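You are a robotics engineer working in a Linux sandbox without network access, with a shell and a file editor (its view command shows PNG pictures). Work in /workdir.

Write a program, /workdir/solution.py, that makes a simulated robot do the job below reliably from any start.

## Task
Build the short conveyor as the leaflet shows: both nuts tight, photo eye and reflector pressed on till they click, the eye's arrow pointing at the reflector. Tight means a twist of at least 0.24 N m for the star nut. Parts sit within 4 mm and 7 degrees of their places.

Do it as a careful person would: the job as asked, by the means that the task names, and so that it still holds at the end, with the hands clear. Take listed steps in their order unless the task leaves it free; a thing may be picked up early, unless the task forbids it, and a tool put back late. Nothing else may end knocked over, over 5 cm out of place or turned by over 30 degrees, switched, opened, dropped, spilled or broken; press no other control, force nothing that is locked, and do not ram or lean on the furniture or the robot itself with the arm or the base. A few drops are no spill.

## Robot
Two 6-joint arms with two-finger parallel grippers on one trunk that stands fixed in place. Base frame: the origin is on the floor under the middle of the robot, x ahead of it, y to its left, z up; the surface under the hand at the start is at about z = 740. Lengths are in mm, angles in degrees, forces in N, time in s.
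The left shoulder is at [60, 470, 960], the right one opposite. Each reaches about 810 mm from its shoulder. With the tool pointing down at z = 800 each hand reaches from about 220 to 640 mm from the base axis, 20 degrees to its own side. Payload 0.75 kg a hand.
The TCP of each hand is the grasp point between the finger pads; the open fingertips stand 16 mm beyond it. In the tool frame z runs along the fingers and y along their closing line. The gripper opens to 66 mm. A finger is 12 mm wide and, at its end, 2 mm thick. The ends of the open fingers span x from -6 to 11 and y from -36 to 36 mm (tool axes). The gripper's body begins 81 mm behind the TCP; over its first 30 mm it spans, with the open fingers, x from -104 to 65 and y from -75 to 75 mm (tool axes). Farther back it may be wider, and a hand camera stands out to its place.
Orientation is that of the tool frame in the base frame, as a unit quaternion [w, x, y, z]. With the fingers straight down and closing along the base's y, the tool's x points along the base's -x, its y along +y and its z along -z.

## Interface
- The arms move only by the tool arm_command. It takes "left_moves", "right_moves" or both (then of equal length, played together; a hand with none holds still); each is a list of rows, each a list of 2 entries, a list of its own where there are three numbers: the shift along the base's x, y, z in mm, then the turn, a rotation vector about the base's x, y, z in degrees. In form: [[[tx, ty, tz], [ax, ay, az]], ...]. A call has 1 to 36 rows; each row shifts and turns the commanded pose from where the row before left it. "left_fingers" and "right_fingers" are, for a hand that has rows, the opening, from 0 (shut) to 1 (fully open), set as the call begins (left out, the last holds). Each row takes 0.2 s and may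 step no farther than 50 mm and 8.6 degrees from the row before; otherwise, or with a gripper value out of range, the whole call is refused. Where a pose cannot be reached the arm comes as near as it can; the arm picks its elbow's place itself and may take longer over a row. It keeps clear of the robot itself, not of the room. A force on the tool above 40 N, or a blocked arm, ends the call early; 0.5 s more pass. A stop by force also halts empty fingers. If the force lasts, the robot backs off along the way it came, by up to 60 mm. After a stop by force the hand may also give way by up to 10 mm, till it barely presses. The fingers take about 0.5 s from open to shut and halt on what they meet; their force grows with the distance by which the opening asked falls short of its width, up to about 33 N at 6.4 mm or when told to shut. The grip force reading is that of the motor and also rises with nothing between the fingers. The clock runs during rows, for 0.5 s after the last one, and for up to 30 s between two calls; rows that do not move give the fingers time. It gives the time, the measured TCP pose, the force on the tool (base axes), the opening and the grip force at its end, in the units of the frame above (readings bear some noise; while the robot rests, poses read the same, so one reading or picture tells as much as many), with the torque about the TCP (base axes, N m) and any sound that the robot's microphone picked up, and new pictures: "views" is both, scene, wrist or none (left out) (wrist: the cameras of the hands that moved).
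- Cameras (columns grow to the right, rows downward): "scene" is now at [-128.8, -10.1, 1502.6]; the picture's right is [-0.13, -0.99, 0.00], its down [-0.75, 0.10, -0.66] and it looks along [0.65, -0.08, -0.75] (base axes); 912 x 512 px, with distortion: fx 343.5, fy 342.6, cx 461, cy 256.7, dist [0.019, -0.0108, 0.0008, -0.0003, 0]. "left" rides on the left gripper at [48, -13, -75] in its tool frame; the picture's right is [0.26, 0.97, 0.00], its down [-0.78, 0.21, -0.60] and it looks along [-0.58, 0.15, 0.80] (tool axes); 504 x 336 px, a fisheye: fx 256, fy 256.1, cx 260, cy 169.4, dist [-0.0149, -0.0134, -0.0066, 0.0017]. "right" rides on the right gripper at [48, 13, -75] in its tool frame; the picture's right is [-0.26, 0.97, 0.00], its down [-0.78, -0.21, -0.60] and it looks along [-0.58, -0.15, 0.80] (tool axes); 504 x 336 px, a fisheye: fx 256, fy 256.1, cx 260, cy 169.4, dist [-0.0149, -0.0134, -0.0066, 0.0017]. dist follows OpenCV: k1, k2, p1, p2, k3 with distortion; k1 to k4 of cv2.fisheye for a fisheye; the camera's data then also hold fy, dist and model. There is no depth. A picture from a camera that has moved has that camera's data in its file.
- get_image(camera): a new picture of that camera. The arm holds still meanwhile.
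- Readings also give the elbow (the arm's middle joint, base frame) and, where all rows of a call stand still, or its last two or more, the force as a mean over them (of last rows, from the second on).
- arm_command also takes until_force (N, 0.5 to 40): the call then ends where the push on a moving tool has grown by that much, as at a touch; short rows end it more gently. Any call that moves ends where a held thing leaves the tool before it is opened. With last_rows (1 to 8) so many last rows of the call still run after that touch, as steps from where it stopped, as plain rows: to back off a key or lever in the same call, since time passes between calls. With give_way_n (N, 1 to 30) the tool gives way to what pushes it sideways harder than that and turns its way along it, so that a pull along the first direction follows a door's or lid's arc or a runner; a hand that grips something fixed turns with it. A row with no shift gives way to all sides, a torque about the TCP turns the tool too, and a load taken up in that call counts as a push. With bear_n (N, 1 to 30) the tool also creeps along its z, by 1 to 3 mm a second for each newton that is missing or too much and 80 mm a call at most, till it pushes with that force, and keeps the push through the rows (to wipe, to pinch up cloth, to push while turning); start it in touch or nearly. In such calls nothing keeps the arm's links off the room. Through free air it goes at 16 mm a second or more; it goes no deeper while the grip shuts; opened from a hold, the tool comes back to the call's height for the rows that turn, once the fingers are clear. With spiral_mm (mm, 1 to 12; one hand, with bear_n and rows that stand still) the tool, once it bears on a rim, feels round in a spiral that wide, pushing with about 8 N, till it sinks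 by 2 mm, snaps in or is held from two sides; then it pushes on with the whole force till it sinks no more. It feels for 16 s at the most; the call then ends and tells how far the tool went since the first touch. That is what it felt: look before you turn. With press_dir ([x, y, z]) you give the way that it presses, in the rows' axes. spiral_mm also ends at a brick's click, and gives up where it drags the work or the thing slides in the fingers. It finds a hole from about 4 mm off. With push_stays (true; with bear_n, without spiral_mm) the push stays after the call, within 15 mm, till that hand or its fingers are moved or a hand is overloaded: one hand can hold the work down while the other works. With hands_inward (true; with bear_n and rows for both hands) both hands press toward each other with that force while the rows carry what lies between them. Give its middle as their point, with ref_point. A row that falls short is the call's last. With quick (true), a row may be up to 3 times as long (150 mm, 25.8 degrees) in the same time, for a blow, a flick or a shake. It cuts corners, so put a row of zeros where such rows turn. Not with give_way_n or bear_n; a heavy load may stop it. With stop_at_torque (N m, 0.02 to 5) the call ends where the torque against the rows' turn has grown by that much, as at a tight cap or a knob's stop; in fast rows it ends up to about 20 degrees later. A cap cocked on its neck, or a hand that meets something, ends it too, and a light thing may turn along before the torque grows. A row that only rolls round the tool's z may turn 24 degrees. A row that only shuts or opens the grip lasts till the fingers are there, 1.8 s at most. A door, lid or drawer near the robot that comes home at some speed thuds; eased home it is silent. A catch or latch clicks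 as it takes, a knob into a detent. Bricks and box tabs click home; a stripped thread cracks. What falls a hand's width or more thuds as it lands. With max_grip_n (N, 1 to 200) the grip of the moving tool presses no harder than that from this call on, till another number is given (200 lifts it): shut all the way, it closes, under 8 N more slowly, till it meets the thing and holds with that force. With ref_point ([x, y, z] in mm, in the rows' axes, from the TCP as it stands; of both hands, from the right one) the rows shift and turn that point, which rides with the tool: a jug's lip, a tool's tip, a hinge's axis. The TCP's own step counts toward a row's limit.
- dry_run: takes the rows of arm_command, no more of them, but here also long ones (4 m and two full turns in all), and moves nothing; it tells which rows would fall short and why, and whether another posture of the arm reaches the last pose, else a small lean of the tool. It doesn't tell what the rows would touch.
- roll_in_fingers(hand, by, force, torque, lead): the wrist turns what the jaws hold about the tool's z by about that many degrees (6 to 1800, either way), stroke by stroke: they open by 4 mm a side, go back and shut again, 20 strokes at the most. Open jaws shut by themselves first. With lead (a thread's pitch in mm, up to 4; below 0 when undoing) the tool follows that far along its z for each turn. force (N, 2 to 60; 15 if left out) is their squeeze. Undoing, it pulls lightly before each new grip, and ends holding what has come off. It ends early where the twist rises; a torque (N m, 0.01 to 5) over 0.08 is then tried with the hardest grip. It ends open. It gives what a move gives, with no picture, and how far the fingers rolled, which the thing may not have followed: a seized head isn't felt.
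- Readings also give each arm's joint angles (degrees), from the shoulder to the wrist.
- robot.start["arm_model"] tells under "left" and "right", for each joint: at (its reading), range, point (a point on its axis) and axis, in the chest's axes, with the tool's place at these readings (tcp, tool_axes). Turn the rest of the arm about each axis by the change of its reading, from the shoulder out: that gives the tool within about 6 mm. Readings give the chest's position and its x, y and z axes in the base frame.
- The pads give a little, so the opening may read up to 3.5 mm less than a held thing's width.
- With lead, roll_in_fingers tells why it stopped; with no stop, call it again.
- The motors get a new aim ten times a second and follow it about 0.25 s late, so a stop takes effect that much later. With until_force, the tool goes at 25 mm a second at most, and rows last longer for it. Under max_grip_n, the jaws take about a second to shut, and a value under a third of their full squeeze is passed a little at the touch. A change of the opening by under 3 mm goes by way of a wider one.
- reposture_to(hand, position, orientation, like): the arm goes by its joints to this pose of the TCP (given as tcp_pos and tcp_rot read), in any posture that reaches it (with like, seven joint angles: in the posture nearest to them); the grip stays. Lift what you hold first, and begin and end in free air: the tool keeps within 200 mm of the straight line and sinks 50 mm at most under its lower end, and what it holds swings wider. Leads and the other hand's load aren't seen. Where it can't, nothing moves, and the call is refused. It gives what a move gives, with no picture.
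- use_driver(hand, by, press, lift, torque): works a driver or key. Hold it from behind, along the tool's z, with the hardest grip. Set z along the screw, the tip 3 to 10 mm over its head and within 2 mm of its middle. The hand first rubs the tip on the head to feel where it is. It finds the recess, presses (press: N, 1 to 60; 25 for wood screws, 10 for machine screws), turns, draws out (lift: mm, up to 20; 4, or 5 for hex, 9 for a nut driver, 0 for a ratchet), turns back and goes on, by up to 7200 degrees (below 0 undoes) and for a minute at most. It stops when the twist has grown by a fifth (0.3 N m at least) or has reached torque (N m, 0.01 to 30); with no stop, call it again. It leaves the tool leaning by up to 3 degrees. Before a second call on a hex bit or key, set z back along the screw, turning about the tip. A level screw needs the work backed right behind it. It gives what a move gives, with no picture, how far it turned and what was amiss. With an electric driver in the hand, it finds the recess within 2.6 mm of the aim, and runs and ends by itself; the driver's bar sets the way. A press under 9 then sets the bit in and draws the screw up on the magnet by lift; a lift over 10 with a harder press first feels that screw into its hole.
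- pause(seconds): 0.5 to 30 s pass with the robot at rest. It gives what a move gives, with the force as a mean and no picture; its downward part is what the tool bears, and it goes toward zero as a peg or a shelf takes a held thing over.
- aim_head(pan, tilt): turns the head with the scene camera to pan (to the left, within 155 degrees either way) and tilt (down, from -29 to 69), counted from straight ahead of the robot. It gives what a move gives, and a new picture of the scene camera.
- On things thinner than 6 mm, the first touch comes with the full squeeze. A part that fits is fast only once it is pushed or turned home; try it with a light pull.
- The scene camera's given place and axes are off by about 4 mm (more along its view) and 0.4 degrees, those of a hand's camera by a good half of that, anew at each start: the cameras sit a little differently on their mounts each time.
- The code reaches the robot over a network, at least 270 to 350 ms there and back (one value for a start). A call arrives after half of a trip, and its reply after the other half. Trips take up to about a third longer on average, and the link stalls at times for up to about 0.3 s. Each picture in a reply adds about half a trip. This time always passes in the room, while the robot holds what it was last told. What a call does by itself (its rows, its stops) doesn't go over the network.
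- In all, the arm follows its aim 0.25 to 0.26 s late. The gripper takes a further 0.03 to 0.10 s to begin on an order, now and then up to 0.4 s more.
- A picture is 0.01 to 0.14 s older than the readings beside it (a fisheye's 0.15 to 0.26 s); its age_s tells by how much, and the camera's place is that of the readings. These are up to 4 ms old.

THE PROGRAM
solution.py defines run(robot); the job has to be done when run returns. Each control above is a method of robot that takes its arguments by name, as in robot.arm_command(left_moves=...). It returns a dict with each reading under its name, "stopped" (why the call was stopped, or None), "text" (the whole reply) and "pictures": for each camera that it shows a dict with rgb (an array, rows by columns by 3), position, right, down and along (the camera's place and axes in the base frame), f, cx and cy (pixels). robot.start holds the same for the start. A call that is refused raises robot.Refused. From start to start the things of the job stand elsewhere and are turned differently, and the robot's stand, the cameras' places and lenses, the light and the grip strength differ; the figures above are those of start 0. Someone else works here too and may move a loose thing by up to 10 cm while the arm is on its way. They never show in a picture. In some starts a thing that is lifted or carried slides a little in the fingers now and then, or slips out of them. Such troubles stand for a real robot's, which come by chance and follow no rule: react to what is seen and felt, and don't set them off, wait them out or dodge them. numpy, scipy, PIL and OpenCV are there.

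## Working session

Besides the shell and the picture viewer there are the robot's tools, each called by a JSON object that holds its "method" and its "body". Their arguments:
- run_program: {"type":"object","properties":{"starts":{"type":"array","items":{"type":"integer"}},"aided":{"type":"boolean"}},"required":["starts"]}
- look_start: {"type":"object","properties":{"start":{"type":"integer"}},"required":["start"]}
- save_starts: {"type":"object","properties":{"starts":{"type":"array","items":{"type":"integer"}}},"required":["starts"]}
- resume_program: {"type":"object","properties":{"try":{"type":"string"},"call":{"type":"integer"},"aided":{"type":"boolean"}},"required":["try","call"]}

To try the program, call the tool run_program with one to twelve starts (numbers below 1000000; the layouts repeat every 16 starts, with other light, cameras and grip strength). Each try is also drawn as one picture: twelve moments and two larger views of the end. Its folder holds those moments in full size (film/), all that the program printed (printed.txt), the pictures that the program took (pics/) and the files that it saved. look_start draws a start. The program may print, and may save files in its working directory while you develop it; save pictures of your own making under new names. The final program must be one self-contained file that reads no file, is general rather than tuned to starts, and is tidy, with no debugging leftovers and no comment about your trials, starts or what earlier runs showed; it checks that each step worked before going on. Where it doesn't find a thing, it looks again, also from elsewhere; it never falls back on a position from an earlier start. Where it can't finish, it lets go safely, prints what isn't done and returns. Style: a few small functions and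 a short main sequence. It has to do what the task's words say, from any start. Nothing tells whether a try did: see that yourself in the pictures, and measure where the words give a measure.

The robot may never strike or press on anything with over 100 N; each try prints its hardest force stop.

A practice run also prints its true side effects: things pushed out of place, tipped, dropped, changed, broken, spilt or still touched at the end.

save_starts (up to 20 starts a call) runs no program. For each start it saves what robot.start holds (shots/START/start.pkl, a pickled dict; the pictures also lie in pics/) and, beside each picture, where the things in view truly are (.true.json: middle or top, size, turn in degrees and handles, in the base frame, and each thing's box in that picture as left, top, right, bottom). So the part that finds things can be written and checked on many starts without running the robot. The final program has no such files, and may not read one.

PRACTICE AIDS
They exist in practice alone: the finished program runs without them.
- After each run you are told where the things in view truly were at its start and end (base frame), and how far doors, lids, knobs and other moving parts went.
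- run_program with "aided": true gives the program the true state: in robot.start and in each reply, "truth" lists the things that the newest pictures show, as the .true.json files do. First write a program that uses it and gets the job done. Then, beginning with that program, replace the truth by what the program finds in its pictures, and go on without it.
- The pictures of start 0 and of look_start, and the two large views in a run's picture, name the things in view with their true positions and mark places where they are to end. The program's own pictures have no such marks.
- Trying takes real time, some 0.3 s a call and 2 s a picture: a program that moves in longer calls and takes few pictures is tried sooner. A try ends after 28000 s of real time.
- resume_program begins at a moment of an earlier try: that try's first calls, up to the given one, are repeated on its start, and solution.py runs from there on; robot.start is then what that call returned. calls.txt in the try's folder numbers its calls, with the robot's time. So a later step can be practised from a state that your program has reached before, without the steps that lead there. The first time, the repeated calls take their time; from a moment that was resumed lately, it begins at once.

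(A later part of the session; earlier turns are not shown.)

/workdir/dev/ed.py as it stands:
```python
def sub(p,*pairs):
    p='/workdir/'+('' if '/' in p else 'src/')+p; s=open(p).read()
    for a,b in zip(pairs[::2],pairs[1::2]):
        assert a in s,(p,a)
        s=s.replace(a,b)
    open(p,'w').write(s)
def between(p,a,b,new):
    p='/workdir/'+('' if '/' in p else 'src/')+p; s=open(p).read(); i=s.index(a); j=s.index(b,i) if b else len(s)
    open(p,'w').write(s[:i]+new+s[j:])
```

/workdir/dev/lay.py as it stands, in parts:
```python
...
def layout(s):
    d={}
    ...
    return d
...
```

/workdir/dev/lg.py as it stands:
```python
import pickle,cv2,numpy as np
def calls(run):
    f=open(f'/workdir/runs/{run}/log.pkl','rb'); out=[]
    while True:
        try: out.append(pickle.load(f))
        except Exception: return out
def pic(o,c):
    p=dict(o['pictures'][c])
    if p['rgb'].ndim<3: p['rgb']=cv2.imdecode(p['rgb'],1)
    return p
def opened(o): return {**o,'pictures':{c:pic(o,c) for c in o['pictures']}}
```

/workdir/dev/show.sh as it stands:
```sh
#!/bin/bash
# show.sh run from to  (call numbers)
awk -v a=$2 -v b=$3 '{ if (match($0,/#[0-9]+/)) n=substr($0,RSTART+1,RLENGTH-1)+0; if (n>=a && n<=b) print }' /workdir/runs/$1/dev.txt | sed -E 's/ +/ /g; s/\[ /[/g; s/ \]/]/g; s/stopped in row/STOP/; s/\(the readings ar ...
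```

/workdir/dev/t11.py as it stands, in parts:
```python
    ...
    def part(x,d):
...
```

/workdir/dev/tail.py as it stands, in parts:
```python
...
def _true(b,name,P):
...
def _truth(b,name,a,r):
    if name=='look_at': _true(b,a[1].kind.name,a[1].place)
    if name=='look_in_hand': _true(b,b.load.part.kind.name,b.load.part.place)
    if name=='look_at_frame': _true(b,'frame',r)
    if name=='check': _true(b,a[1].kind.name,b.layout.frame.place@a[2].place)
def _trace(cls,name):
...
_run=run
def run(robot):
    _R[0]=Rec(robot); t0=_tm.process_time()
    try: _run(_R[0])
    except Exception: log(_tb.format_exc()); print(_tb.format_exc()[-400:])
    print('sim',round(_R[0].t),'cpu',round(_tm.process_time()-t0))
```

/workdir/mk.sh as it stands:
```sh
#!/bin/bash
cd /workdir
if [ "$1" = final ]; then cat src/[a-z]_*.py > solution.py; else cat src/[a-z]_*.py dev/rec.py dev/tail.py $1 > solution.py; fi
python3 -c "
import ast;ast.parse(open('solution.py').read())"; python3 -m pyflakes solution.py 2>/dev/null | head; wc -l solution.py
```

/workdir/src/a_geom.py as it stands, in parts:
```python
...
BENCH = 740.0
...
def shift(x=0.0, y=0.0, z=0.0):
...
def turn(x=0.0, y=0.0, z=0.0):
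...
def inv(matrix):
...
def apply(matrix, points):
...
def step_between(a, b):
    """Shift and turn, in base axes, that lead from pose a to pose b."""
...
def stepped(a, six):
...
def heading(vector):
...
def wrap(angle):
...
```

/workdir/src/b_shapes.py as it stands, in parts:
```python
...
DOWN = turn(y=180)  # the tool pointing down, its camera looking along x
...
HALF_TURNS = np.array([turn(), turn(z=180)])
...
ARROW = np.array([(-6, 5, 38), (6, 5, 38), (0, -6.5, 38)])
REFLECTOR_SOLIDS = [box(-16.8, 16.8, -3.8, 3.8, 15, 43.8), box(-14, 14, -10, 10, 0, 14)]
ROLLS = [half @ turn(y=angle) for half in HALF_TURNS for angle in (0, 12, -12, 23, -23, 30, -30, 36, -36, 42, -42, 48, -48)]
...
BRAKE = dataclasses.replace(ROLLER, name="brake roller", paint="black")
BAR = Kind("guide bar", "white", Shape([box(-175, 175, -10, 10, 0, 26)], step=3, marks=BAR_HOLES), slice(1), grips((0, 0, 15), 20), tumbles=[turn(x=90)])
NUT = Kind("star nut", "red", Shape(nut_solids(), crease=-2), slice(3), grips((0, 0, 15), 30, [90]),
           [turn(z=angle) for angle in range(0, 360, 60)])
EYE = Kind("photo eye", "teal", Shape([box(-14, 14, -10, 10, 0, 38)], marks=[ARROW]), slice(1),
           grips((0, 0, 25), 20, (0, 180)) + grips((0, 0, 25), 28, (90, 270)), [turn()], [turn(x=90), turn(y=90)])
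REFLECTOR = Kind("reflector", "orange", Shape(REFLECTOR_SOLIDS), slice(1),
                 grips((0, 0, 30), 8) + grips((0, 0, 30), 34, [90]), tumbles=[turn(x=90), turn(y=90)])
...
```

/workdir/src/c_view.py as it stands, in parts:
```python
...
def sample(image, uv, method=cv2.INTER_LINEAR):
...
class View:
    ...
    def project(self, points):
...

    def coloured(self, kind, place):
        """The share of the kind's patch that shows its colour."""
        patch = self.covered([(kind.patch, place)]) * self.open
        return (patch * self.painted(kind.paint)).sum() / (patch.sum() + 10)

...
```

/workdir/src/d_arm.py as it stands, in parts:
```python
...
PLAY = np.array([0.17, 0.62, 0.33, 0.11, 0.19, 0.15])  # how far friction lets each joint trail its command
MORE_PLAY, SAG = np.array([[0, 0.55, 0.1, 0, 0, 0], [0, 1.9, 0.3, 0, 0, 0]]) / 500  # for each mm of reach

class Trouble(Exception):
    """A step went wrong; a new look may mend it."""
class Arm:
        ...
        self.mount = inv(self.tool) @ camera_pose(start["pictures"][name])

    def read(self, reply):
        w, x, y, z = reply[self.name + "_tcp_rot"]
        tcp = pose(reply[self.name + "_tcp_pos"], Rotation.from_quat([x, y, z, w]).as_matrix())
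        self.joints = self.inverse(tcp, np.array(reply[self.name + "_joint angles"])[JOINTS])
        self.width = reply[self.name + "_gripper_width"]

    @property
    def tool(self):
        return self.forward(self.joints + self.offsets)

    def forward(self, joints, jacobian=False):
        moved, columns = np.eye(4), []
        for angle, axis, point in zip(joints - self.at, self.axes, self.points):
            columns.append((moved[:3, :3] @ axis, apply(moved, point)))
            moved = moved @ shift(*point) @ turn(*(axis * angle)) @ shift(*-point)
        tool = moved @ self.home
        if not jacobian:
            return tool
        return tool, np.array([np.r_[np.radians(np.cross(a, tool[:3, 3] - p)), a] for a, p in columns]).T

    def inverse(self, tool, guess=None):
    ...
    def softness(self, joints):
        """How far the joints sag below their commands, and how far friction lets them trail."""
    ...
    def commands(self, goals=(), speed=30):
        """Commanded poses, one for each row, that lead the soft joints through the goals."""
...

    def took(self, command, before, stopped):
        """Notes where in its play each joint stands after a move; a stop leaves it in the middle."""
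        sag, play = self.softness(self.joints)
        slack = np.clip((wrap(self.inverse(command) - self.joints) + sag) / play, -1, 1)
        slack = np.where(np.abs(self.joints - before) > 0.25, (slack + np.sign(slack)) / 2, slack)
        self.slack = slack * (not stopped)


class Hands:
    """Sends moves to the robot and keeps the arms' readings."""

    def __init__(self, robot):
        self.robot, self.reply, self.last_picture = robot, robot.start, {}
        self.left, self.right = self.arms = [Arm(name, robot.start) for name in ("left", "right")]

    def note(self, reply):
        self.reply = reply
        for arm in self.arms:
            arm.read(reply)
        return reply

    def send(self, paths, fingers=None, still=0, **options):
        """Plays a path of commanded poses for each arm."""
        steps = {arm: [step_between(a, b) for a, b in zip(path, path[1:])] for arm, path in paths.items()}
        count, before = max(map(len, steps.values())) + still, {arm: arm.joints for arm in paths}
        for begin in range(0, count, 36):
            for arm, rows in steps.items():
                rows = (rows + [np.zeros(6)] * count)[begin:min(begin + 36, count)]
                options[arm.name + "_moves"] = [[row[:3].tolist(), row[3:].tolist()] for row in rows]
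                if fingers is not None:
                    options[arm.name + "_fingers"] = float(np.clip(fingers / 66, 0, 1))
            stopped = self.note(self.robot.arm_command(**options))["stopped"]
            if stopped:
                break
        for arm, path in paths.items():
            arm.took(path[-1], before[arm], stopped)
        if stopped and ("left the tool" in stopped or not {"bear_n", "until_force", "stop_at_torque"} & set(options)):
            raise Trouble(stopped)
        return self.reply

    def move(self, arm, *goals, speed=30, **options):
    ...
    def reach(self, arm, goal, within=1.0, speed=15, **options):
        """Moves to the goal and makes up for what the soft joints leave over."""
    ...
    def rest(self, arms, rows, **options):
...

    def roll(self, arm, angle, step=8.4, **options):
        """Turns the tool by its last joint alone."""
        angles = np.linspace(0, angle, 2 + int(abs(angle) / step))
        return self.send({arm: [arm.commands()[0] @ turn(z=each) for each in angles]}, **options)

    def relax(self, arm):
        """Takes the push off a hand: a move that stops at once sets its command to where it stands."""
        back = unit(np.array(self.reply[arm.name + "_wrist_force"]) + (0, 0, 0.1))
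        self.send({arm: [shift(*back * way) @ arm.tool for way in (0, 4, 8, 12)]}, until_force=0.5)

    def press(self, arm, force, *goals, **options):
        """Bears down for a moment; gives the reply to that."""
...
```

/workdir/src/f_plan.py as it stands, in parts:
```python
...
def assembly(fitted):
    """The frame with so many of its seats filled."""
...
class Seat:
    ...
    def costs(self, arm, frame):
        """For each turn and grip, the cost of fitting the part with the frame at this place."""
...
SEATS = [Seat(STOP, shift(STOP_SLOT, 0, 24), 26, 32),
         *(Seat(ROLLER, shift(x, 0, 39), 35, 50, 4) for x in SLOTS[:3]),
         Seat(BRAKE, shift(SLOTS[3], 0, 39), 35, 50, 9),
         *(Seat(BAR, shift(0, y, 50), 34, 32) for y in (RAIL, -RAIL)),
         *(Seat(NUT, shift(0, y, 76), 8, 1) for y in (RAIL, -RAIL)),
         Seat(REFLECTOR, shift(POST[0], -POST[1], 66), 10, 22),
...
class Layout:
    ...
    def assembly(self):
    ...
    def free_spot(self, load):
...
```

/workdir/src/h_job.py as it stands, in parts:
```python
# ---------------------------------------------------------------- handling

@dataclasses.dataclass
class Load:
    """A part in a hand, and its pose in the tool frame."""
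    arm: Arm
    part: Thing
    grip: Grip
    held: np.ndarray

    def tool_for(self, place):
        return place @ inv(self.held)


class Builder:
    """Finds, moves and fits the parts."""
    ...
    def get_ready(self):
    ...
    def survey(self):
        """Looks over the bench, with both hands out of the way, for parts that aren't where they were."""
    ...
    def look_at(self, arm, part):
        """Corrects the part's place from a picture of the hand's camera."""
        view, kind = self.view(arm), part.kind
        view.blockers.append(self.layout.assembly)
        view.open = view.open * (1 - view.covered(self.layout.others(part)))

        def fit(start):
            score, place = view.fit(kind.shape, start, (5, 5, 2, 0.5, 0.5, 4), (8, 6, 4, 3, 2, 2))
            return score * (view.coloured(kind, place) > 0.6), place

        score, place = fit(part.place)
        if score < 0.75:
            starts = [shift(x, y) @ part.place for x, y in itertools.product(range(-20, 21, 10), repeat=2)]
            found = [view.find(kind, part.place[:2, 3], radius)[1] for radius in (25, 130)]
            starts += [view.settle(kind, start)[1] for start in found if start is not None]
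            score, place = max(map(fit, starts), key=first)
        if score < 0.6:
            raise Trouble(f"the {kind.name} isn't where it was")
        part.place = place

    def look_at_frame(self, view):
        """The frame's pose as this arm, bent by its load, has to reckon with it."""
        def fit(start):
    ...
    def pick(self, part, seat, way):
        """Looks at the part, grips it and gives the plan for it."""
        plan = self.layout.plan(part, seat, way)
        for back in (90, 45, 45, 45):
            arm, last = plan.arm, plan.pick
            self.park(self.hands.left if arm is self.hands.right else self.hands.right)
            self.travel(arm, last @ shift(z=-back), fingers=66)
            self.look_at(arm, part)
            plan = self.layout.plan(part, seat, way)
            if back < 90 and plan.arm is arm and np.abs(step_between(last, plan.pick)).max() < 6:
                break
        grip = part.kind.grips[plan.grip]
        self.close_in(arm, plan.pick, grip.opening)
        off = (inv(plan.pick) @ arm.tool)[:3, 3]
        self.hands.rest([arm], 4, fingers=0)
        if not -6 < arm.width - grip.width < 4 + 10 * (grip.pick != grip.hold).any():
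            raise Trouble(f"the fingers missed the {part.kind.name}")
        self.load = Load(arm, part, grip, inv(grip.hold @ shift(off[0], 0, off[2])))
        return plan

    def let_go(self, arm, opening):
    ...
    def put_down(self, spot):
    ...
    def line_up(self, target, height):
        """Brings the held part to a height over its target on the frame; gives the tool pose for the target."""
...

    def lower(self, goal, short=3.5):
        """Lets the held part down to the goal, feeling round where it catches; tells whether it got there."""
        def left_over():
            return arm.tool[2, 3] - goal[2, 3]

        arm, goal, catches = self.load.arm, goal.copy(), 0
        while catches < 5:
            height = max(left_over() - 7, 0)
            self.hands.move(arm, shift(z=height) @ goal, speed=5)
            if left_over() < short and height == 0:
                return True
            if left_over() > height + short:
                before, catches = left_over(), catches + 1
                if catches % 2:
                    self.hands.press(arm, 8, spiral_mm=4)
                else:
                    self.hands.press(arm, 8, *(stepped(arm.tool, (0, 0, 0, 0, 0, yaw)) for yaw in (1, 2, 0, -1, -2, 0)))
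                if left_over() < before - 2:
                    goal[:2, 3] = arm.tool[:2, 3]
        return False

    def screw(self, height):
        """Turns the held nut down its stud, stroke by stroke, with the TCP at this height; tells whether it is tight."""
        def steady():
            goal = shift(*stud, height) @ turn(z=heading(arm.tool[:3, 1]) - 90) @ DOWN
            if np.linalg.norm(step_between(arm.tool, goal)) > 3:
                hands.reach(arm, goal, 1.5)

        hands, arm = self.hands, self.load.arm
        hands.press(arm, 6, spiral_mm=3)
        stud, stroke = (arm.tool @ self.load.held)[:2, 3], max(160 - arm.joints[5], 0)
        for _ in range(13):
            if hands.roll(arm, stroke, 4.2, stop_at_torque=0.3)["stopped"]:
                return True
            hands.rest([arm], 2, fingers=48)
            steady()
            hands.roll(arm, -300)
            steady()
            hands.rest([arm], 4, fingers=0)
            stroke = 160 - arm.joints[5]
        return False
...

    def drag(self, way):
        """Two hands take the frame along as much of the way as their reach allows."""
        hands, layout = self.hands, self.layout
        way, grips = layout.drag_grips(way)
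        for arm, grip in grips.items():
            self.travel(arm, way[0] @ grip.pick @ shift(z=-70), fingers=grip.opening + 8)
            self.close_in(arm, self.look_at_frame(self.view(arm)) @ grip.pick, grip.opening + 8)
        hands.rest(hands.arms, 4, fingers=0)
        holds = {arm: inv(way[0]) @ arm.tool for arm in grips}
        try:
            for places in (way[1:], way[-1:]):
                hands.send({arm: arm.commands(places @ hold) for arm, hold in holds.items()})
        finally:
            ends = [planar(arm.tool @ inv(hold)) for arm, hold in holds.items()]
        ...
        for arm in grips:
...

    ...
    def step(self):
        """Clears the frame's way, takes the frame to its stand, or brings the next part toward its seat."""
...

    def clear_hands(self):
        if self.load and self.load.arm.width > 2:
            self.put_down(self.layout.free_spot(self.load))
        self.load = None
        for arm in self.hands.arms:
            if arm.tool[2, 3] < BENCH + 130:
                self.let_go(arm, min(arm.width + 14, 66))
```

View /workdir/runs/015_start2/film.png

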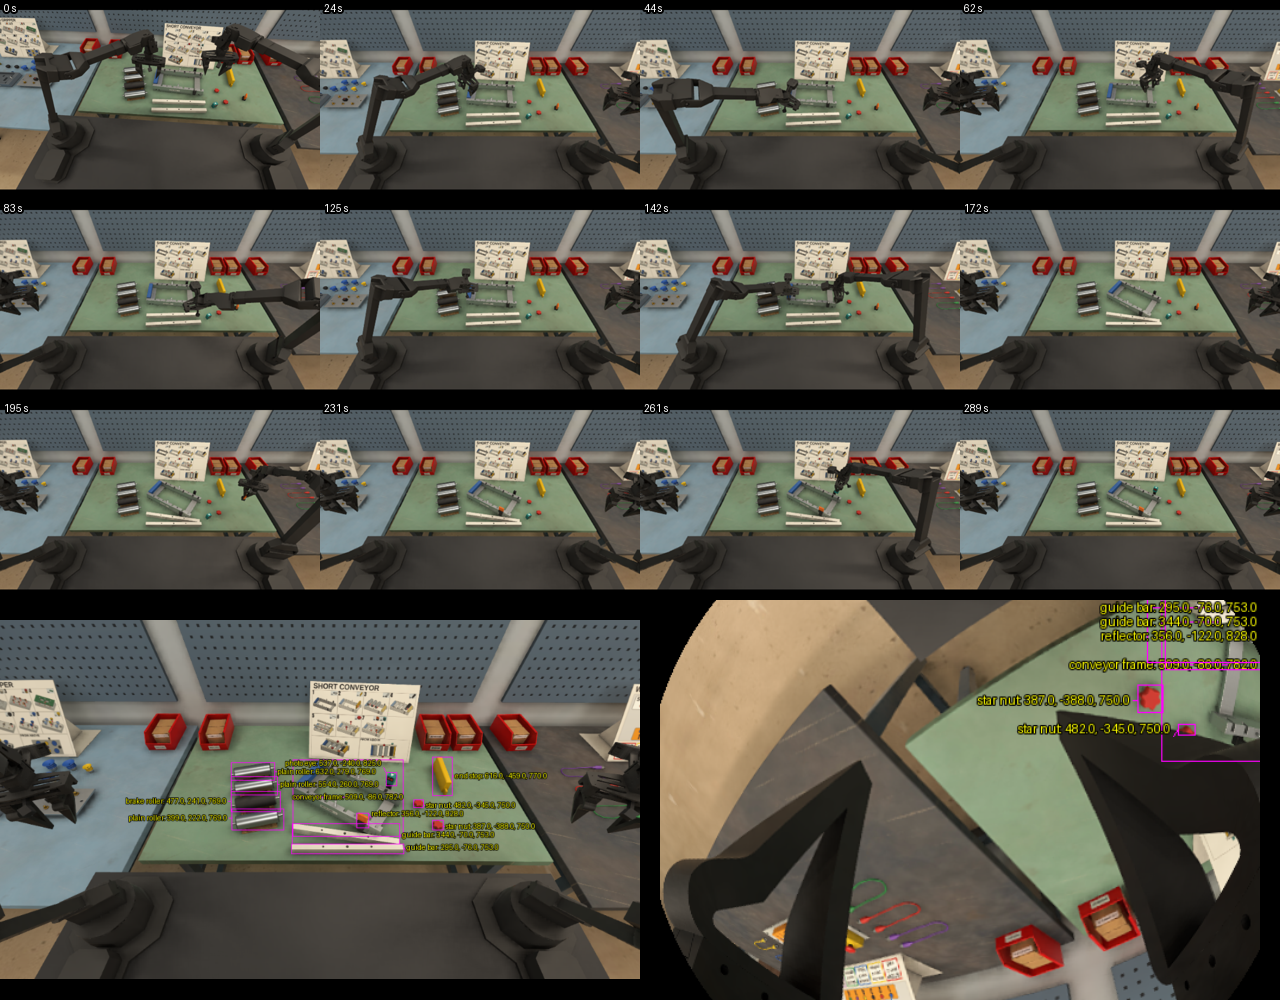

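```bash
cd /workdir && dev/show.sh 015_start0 237 246 130 | head -14; python3 dev/rd.py 015_start0 238 243 right | cut -c1-130; dev/show.sh 015_start1 311 318 130 | head; python3 dev/rd.py 015_start1 311 317 right | cut -c1-130
```

```text
 o #237 by 150 z103 d [0.5 0.2 -1.2] tilt [-0.3 2.2] F [6. 6. 3.] w 30.7 Mz 0.06 [(833.0, 93.0)] 
 . #239 z100 err [0.5 -1.3 5.6 0.7 -0.4 -0.6] F [-15. -16. 0.] w 47.6 Mz -0.05 
 . #240 z100 err [-0.2 -0.3 0.5 -0.2 0.1 -0.4] F [-16. -15. -1.] w 47.6 Mz -0.03 
 !screw STOP 25 (right hand): the arm was blocked (hand on something outside)
 !fit STOP 25 (right hand): the arm was blocked (hand on something outside)
 !carry STOP 25 (right hand): the arm was blocked (hand on something outside)
 !step STOP 25 (right hand): the arm was blocked (hand on something outside)
>clear_hands #241 t658
 >put_down #241 t658 [445. -270. 740. 0. 0.]
 >travel #241 t658 right [444.5 -270.1 792.5 -150. 0.]
 . #242 z128 err [-2.6 0.1 -5.6 -0.6 0.2 2.2] F [-1. -2. -8.] w 47.5 Mz -0.07 
 . #243 z128 err [-1.7 2.1 1.4 0. 0.2 0.8] F [16. 8. -3.] w 47.5 Mz -0.02 
 . #244 z53 err [1.3 -1.8 -1.1 -0. -0.2 -0.2] F [4. 2. 5.] w 47.5 Mz -0.04 
 >look_in_hand #244 t665
238 651s arm_ {'right_fingers': 0.7272727272727273} [428.6 -99.1 842.7] yaw 62 j6 158.9 w 47.6 F [-9. -7. -2.] Mz 0.03  
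239 652s arm_  [428.7 -99.6 844.6] yaw 62 j6 160.7 w 47.6 F [-15. -16.   0.] Mz -0.05  
240 653s arm_  [428.  -98.6 839.6] yaw 62 j6 160.7 w 47.6 F [-16. -15.  -1.] Mz -0.03  
241 658s arm_  [431.7 -98.3 832.1] yaw -124 j6 -14.3 w 50.6 F [-4. -4. -2.] Mz -0.7  
242 660s arm_  [428.9 -97.9 861.5] yaw -122 j6 -15.9 w 47.5 F [-1. -2. -8.] Mz -0.07  
243 663s arm_  [ 437.1 -270.7  868.3] yaw -151 j6 -3.8 w 47.5 F [16.  8. -3.] Mz -0.02  
 o #311 by 300 z100 d [-0.5 0.3 -1.2] tilt [0.5 -0.] F [-6. -5. -0.] w 30.2 Mz 0.05 [(831.0, -18.0)] 
 !screw STOP 24 (right hand): the arm was blocked (hand on something outside)
 !fit STOP 24 (right hand): the arm was blocked (hand on something outside)
 !carry STOP 24 (right hand): the arm was blocked (hand on something outside)
 !step STOP 24 (right hand): the arm was blocked (hand on something outside)
>clear_hands #313 t841
 >put_down #313 t841 [470. -240. 740. 0. 0.]
 >travel #313 t841 right [470.9 -239.7 793.5 -150. 0.1]
 . #314 z129 err [-2.6 0.9 -5.1 0. 0.1 -0.2] F [2. 1. -7.] w 48.5 Mz -0.02 
 . #315 z129 err [-1.7 0.5 0.1 -0.3 0.2 0.3] F [18. 9. -2.] w 48.5 Mz -0.03 
311 834s arm_ {'stop_at_torque': 0.3} [413.7 -80.8 839.6] yaw 66 j6 159.8 w 30.2 F [-6. -5. -0.] Mz 0.05  
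312 836s arm_ {'right_fingers': 0.7272727272727273} [413.5 -82.4 839.4] yaw 66 j6 160.1 w 48.4 F [-5. -5.  1.] Mz 0.03  
313 841s arm_  [414.9 -85.7 825.9] yaw -127 j6 -8.3 w 48.9 F [-3. -5.  0.] Mz -0.03  
314 843s arm_  [412.1 -84.6 863.4] yaw -127 j6 -7.8 w 48.5 F [ 2.  1. -7.] Mz -0.02  
315 846s arm_  [ 466.  -238.6  868.6] yaw -151 j6 -1.5 w 48.5 F [18.  9. -2.] Mz -0.03  
316 848s arm_  [ 469.1 -239.9  794.3] yaw -152 j6 -1.5 w 48.5 F [-2. -1.  6.] Mz 0.06  
317 849s arm_ {'views': 'wrist'} [ 469.1 -240.   793.9] yaw -152 j6 -1.5 w 48.5 F [-2. -1.  5.] Mz 0.08  
```

```bash
cd /workdir && grep -A2 -E ">look_at #.*photo eye" runs/015_start[234]/dev.txt | grep -E "fit|T ph" | sed -E 's/ +/ /g' | cut -c10-130; grep -A2 -E ">look_at #.*reflector" runs/015_start[23]/dev.txt | grep -E "fit|T re" | sed -E 's/ +/ /g' | cut -c10-130; cat dev/ov.py
```

```text
start2/dev.txt- fit 0080_0 0.49 [-0.6 -3.8 -0.2 0. 0. -1.8]
start2/dev.txt- fit 0080_26 0.82 [-0.1 0.1 -0.3 0. 0. 0.1]
start2/dev.txt- fit 0082_0 0.90 [-0.4 0.3 -0. 0. 0. -0.4]
start2/dev.txt- T photo eye est-true [-1. 2.9 -0.4] yaw -64.0 true -64 tilt 0 [ 353. -309. 759.]
start3/dev.txt- fit 0087_0 0.44 [-2.7 1.4 -0.1 0. -0. -0.8]
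start3/dev.txt- fit 0087_8 0.98 [ 2.6 2.9 -0.1 0. -0. -2.4]
start3/dev.txt- fit 0089_0 0.94 [ 0.2 0.4 -0.4 -0. -0. -0.3]
start3/dev.txt- T photo eye est-true [-4.8 -6.9 -0.6] yaw 67.5 true 68 tilt 0 [ 535. -234. 759.]
start4/dev.txt- fit 0080_0 0.82 [ 3.1 -1.8 -0.1 -0. 0. 5.1]
start4/dev.txt- T photo eye est-true [ 0.1 0.5 -0.1] yaw 67.7 true 70 tilt 0 [ 381. -343. 759.]
start4/dev.txt- fit 0082_0 0.85 [ 0. -0.1 -0.3 -0. -0. 1.4]
start4/dev.txt- T photo eye est-true [ 0.1 0.4 -0.4] yaw 69.1 true 70 tilt 0 [ 381. -343. 759.]
start2/dev.txt- fit 0049_0 0.75 [ 3.7 -3.1 -0. -0. 0. 2.5]
start2/dev.txt- fit 0049_26 0.78 [ 0. -0. -0.2 -0. 0. 0.1]
start2/dev.txt- fit 0051_0 0.75 [ 0.1 -0.1 -0.4 -0.1 0. -0. ]
start2/dev.txt- T reflector est-true [-0.1 3.9 -0.7] yaw 160.4 true -19 tilt 0 [ 430. -522. 762.]
start3/dev.txt- fit 0052_0 0.38 [-2.4 1.8 -0.2 -0. -0. -1.8]
start3/dev.txt- fit 0052_8 0.78 [5. 4.4 0.4 0. 0. 8. ]
start3/dev.txt- fit 0054_0 0.86 [-0.5 0.1 -0.2 -0. -0. 0.6]
start3/dev.txt- T reflector est-true [-6.8 -5.6 -0.5] yaw 27.4 true 29 tilt 0 [ 357. -302. 762.]
# usage: ov.py run id[:crop] ...   (id = NNNN_k or NNNN for the bare picture)
import sys,pickle,glob,cv2,numpy as np
sys.path.insert(0,'/workdir/dev')
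from lg import *
def sheet(ims,cols,out='/tmp/a.png'):
    H=max(i.shape[0] for i in ims);W=max(i.shape[1] for i in ims)
    ims=[np.pad(i,((0,H-i.shape[0]),(0,W-i.shape[1]),(0,0))) for i in ims]
    while len(ims)%cols: ims.append(np.zeros_like(ims[0]))
    cv2.imwrite(out,np.vstack([np.hstack(ims[i:i+cols]) for i in range(0,len(ims),cols)]))
ims=[];run=None;s=1.3;cols=2;crop=None;cache={};gain=1
for a in sys.argv[1:]:
    if 'start' in a: run=a; C=cache.setdefault(run,calls(run)); continue
    if a.startswith('s='): s=float(a[2:]); continue
    if a.startswith('g='): gain=float(a[2:]); continue
    if a.startswith('c='): cols=int(a[2:]); continue
    if a.startswith('crop='): crop=[int(x) for x in a[5:].split(',')] if a[5:] else None; continue
    n=int(a.split('_')[0].rstrip('lr')); o=C[n][4]
    cam=[c for c in o['pictures'] if a[-1] not in 'lr' or c[0]==a[-1]][0]; p=pic(o,cam)
    im=cv2.resize(np.uint8(np.clip(p['rgb'][:,:,::-1]*float(gain),0,255)),None,fx=s,fy=s,interpolation=cv2.INTER_CUBIC)
    lab=a
    fs=sorted(glob.glob(f'/workdir/runs/{run}/ov/{n:04d}_{a.split("_")[1]}.pkl')) if '_' in a else []
    for f,col in zip(fs,[(255,0,255),(255,255,0),(0,255,0),(0,128,255)]*3):
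        d=pickle.load(open(f,'rb')); lab+=f' {d[3]:.2f}'
        for u in d[5]: cv2.circle(im,(int((u[0]+.5)*s*16-8),int((u[1]+.5)*s*16-8)),9,col,-1,cv2.LINE_AA,4)
    if cam!='scene': im=np.ascontiguousarray(im[::-1,::-1])
    if crop: im=np.ascontiguousarray(im[int(crop[1]*s):int(crop[3]*s),int(crop[0]*s):int(crop[2]*s)])
    cv2.putText(im,run[-7:]+' '+lab,(4,14),0,.45,(0,255,255)); ims.append(im)
sheet(ims,min(cols,len(ims)))
```

```bash
cd /workdir && python3 dev/ov.py s=2.2 c=3 crop=150,60,330,220 015_start2 0082 0082_0 0051 015_start3 0089 0089_0 0054
```

```text
(no output)
```

View /tmp/a.png

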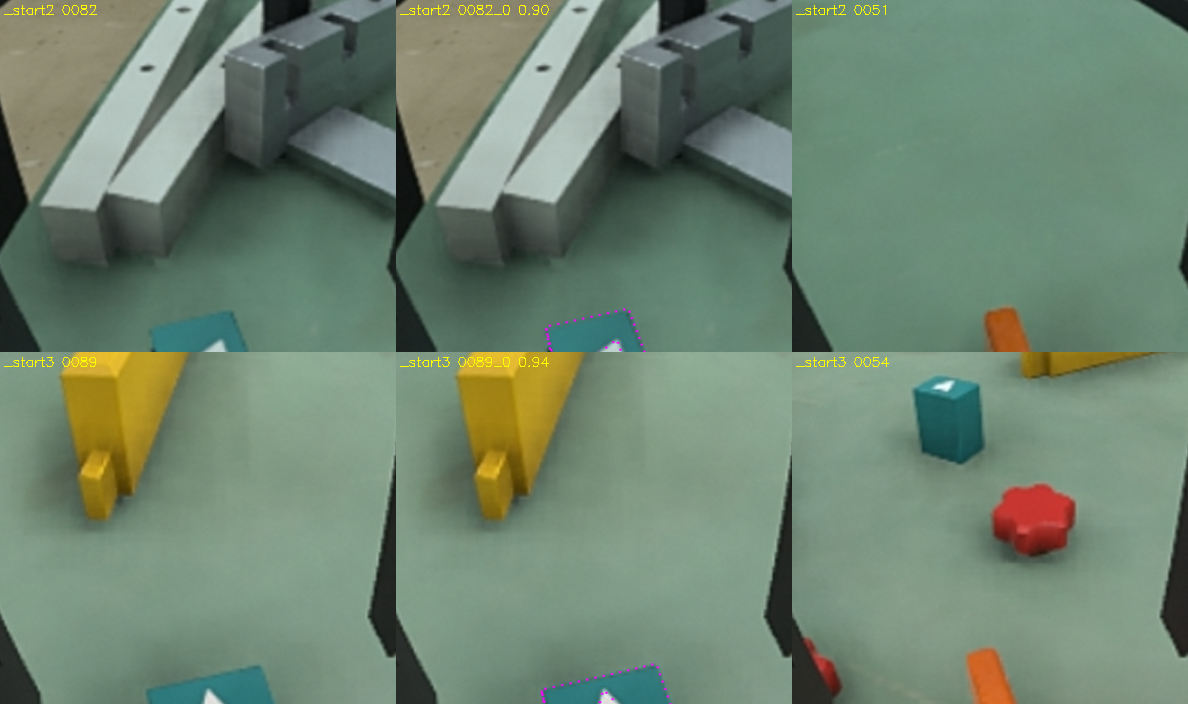

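```bash
cd /workdir && python3 dev/ov.py s=2.8 c=3 crop=195,185,305,310 015_start2 0082 0082_0 0051_0 015_start3 0089 0089_0 0054_0
```

```text
(no output)
```

View /tmp/a.png

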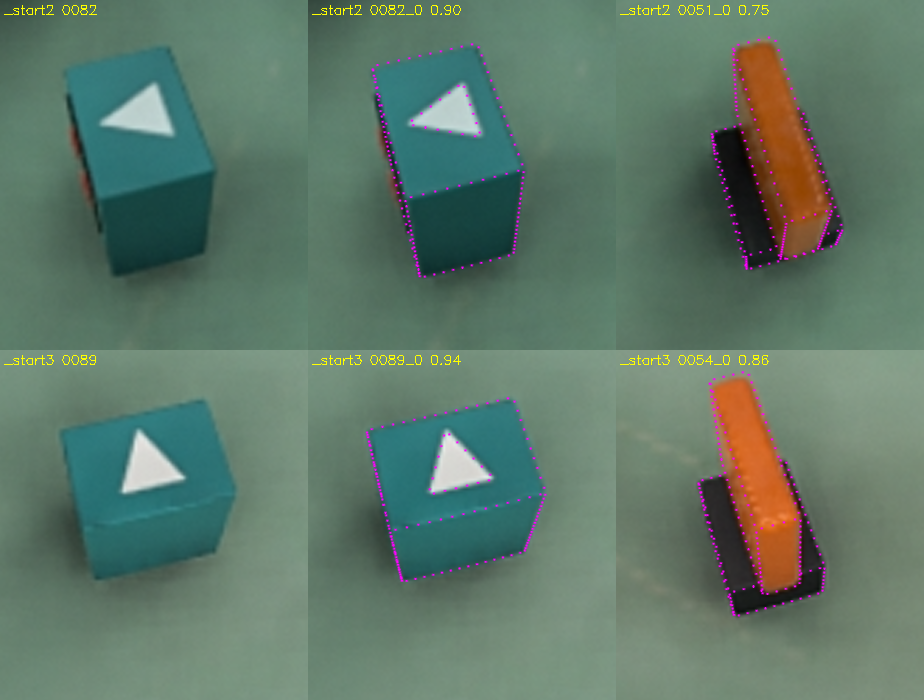

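```bash
cd /workdir && python3 - <<'E'
import sys; sys.path.insert(0,'dev')
from ed import *
sub('d_arm.py','MORE_PLAY, SAG = np.array([[0, 0.55, 0.1, 0, 0, 0], [0, 1.9, 0.3, 0, 0, 0]]) / 500','MORE_PLAY, SAG = np.array([[0, 0.6, 0.1, 0, 0, 0], [0, 1.3, 0.4, 0, 0, 0]]) / 500',
'self.robot, self.reply, self.last_picture = robot, robot.start, {}','self.robot, self.reply, self.last_picture, self.sounds = robot, robot.start, {}, ""',
'''        self.reply = reply
        for arm''','''        self.reply = reply
        self.sounds += str(reply.get("heard", ""))
        for arm''')
between('d_arm.py','    def took(self','class Hands','''    def took(self, command, before):
        """Notes where in its play each joint stands after a move."""
        sag, play = self.softness(self.joints)
        slack = np.clip((wrap(self.inverse(command) - self.joints) + sag) / play, -1, 1)
        self.slack = np.where(np.abs(self.joints - before) > 0.25, (slack + np.sign(slack)) / 2, slack)


''')
sub('d_arm.py','''            arm.took(path[-1], before[arm], stopped)
''','''            if not stopped:
                arm.took(arm.forward(arm.joints) if "bear_n" in options else path[-1], before[arm])
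            elif "until_force" not in options:
                arm.slack = np.zeros(6)
''')
between('d_arm.py','    def roll(self','    def relax','''    def centre(self, arm, **options):
        """Sets each joint's command to the middle of its play, where friction holds it both ways."""
        before, arm.slack = arm.commands(), np.zeros(6)
        self.send({arm: before + arm.commands()}, **options)

    def roll(self, arm, angle, step=8.4, **options):
        """Turns a centred tool by its last joint alone."""
        arm.slack = np.zeros(6)
        axis, angles = arm.commands()[0], np.linspace(0, angle, 2 + int(abs(angle) / step))
        return self.send({arm: [axis @ turn(z=each) for each in angles]}, **options)

''')
sub('d_arm.py','''    @property
    def tool(self):''','''    @property
    def rolled(self):
        """How far the last joint has turned the tool about its z."""
        return -self.side * self.joints[5]

    @property
    def tool(self):''')
between('h_job.py','    def lower(self','    def drag(self','''    def lower(self, goal, short=3.5):
        """Lets the held part down to the goal, feeling round where it catches; tells whether it got there."""
        def left_over():
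            return arm.tool[2, 3] - goal[2, 3]

        arm, goal, catches = self.load.arm, goal.copy(), 0
        while catches < 5 and left_over() > 1:
            height = max(left_over() - 7, 0)
            self.hands.move(arm, shift(z=height) @ goal, speed=5)
            if left_over() < short and height == 0:
                break
            if left_over() > height + short:
                before, catches = left_over(), catches + 1
                if catches % 2:
                    self.hands.press(arm, 8, spiral_mm=4)
                else:
                    self.hands.press(arm, 8, *(stepped(arm.tool, (0, 0, 0, 0, 0, yaw)) for yaw in (1, 2, 0, -1, -2, 0)))
                if left_over() < before - 2:
                    goal[:2, 3] = arm.tool[:2, 3]
        return left_over() < short

    def insert(self, goal):
        """Brings the held part home, or a nut onto its stud; tells whether it went."""
        hands, arm, kind = self.hands, self.load.arm, self.load.part.kind
        if kind in (EYE, REFLECTOR):
            hands.sounds = ""
            self.lower(shift(z=4) @ goal)
            hands.press(arm, 20)
            return hands.clicked
        if not self.lower(shift(z=NUT_RUN * (kind is NUT)) @ goal):
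            return False
        if kind is BAR:
            hands.press(arm, 8)
        if kind is NUT:
            hands.press(arm, 6, spiral_mm=3)
        return True

    def screw(self, height):
        """Turns the gripped nut down its stud, stroke by stroke, with the TCP at this height, until it is tight."""
        def steady():
            goal = shift(*nut.place[:2, 3], height) @ turn(z=heading(arm.tool[:3, 1]) - 90) @ DOWN
            if np.linalg.norm(step_between(arm.tool, goal)) > 3:
                hands.reach(arm, goal, 1.5)
                hands.centre(arm)

        hands, arm, nut = self.hands, self.load.arm, self.load.part
        nut.place, self.load = arm.tool @ self.load.held, None
        hands.centre(arm)
        for _ in range(13):
            if hands.roll(arm, max(155 - arm.rolled, 1), 4.2, stop_at_torque=0.3)["stopped"]:
                if any(hands.roll(arm, 3)[arm.name + "_moment"][2] > TIGHT for _ in range(4)):
                    return hands.roll(arm, -1)
            hands.rest([arm], 2, fingers=50)
            steady()
            hands.roll(arm, -60 * ((arm.rolled + 165) // 60))
            steady()
            hands.rest([arm], 4, fingers=0)
        raise Trouble("the star nut doesn't get tight")

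    def fit(self, seat, grip):
        """Sets the held part into its seat and lets go of it."""
        load, arm, kind = self.load, self.load.arm, seat.kind
        target = shift(z=seat.drop) @ seat.place @ kind.alike[seat.costs(arm, self.layout.frame.place)[:, grip].argmin()]
        for _ in range(3):
            goal = self.line_up(target, seat.depth - seat.drop + 3)
            if self.insert(goal):
                break
            self.hands.move(arm, shift(z=seat.depth + 15) @ arm.tool, speed=8)
        else:
            raise Trouble(f"the {kind.name} doesn't go into its seat")
        load.part.place = self.layout.frame.place @ shift(z=-seat.drop) @ target
        if kind is NUT:
            self.screw(goal[2, 3] + 1)
        self.let_go(arm, load.grip.width + (5 if kind is BRAKE else 10))
        self.check(arm, load.part, seat)

    def check(self, arm, part, seat):
        """Looks whether the part sits in its seat, and if so counts it as fitted."""
        self.hands.rest([arm], 2, fingers=66)
        view, target = self.view(arm), inv(self.layout.frame.place) @ part.place
        view.blockers.append(part.body)
        frame = self.look_at_frame(view)
        view.blockers[-1] = self.layout.assembly[0], frame
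        score, part.place = view.fit(part.kind.shape, frame @ target, (3, 3, 3, 2, 2, 2))
        self.layout.parts.remove(part)
        self.layout.fitted += 1

''')
sub('h_job.py','''# ---------------------------------------------------------------- handling
''','''# ---------------------------------------------------------------- handling

NUT_RUN = 7  # how far a nut runs down its stud
TIGHT = 0.36  # the twist, in N m as read, at which a nut is tight with some to spare
''')
sub('d_arm.py','''    def send(self, paths''','''    @property
    def clicked(self):
        """Whether a catch was heard to take, and not to come apart again."""
        return max(self.sounds.rfind("snap"), self.sounds.rfind("click")) > self.sounds.rfind("pop")

    def send(self, paths''')
# arrow
sub('h_job.py','''            raise Trouble(f"the {kind.name} isn't where it was")
        part.place = place
''','''            raise Trouble(f"the {kind.name} isn't where it was")
        if kind is EYE:
            place = max(place @ HALF_TURNS, key=lambda each: view.brightness(apply(each, ARROW_BASE)))
        part.place = place
''')
sub('b_shapes.py','REFLECTOR_SOLIDS =','ARROW_BASE = np.array([(-3.7, 3.7, 38), (3.7, 3.7, 38)])\nREFLECTOR_SOLIDS =')
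sub('c_view.py','''    def coloured(self''','''    def brightness(self, points):
        return sample(self.rgb, self.project(points)[None]).mean()

    def coloured(self''')
between('z_main.py','def run(',None,'''def run(robot):
    builder, troubles = Builder(robot), 0
    builder.get_ready()
    while builder.layout.fitted < len(SEATS) and troubles < 8:
        try:
            builder.clear_hands()
            builder.survey()
            builder.step()
        except Trouble as trouble:
            print("Trouble:", trouble)
            troubles += 1
    builder.clear_hands()
    builder.survey()
    for seat in SEATS[builder.layout.fitted:]:
        print("Not done: the", seat.kind.name)
''')
between('h_job.py','    def clear_hands',None,'''    def clear_hands(self):
        """Puts down what is still held after a trouble, and draws low hands back."""
        load = self.load
        if load and abs(load.arm.width - load.grip.width) < 6 and not load.stuck:
            load.stuck = True
            self.put_down(load.origin if load.part.kind.raised else self.layout.free_spot(load))
        self.load = None
        for arm in self.hands.arms:
            if arm.tool[2, 3] < BENCH + 130:
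                self.let_go(arm, min(arm.width + 14, 66))


''')
sub('h_job.py','''    held: np.ndarray
''','''    held: np.ndarray
    origin: np.ndarray
    stuck: bool = False
''','inv(grip.hold @ shift(off[0], 0, off[2])))','inv(grip.hold @ shift(off[0], 0, off[2])), part.place)')
sub('dev/tail.py',"    if name=='check': _true(b,a[1].kind.name,b.layout.frame.place@a[2].place)","    if name=='check': _true(b,a[1].kind.name,a[1].place); _true(b,'frame',b.layout.frame.place)")
sub('dev/tail.py',"print(_tb.format_exc()[-400:])","print(_tb.format_exc()[-200:])")
E
./mk.sh
```

```text
1570 solution.py
```

```bash
cd /workdir && python3 - <<'E'
import sys; sys.path.insert(0,'dev')
from ed import *
sub('h_job.py','return hands.roll(arm, -1)','return')
E
./mk.sh; df -h /workdir | tail -1; du -sh runs
```

```text
1570 solution.py
/dev/vda        252G  3.8G   78G   5% /
2.1G	runs
```

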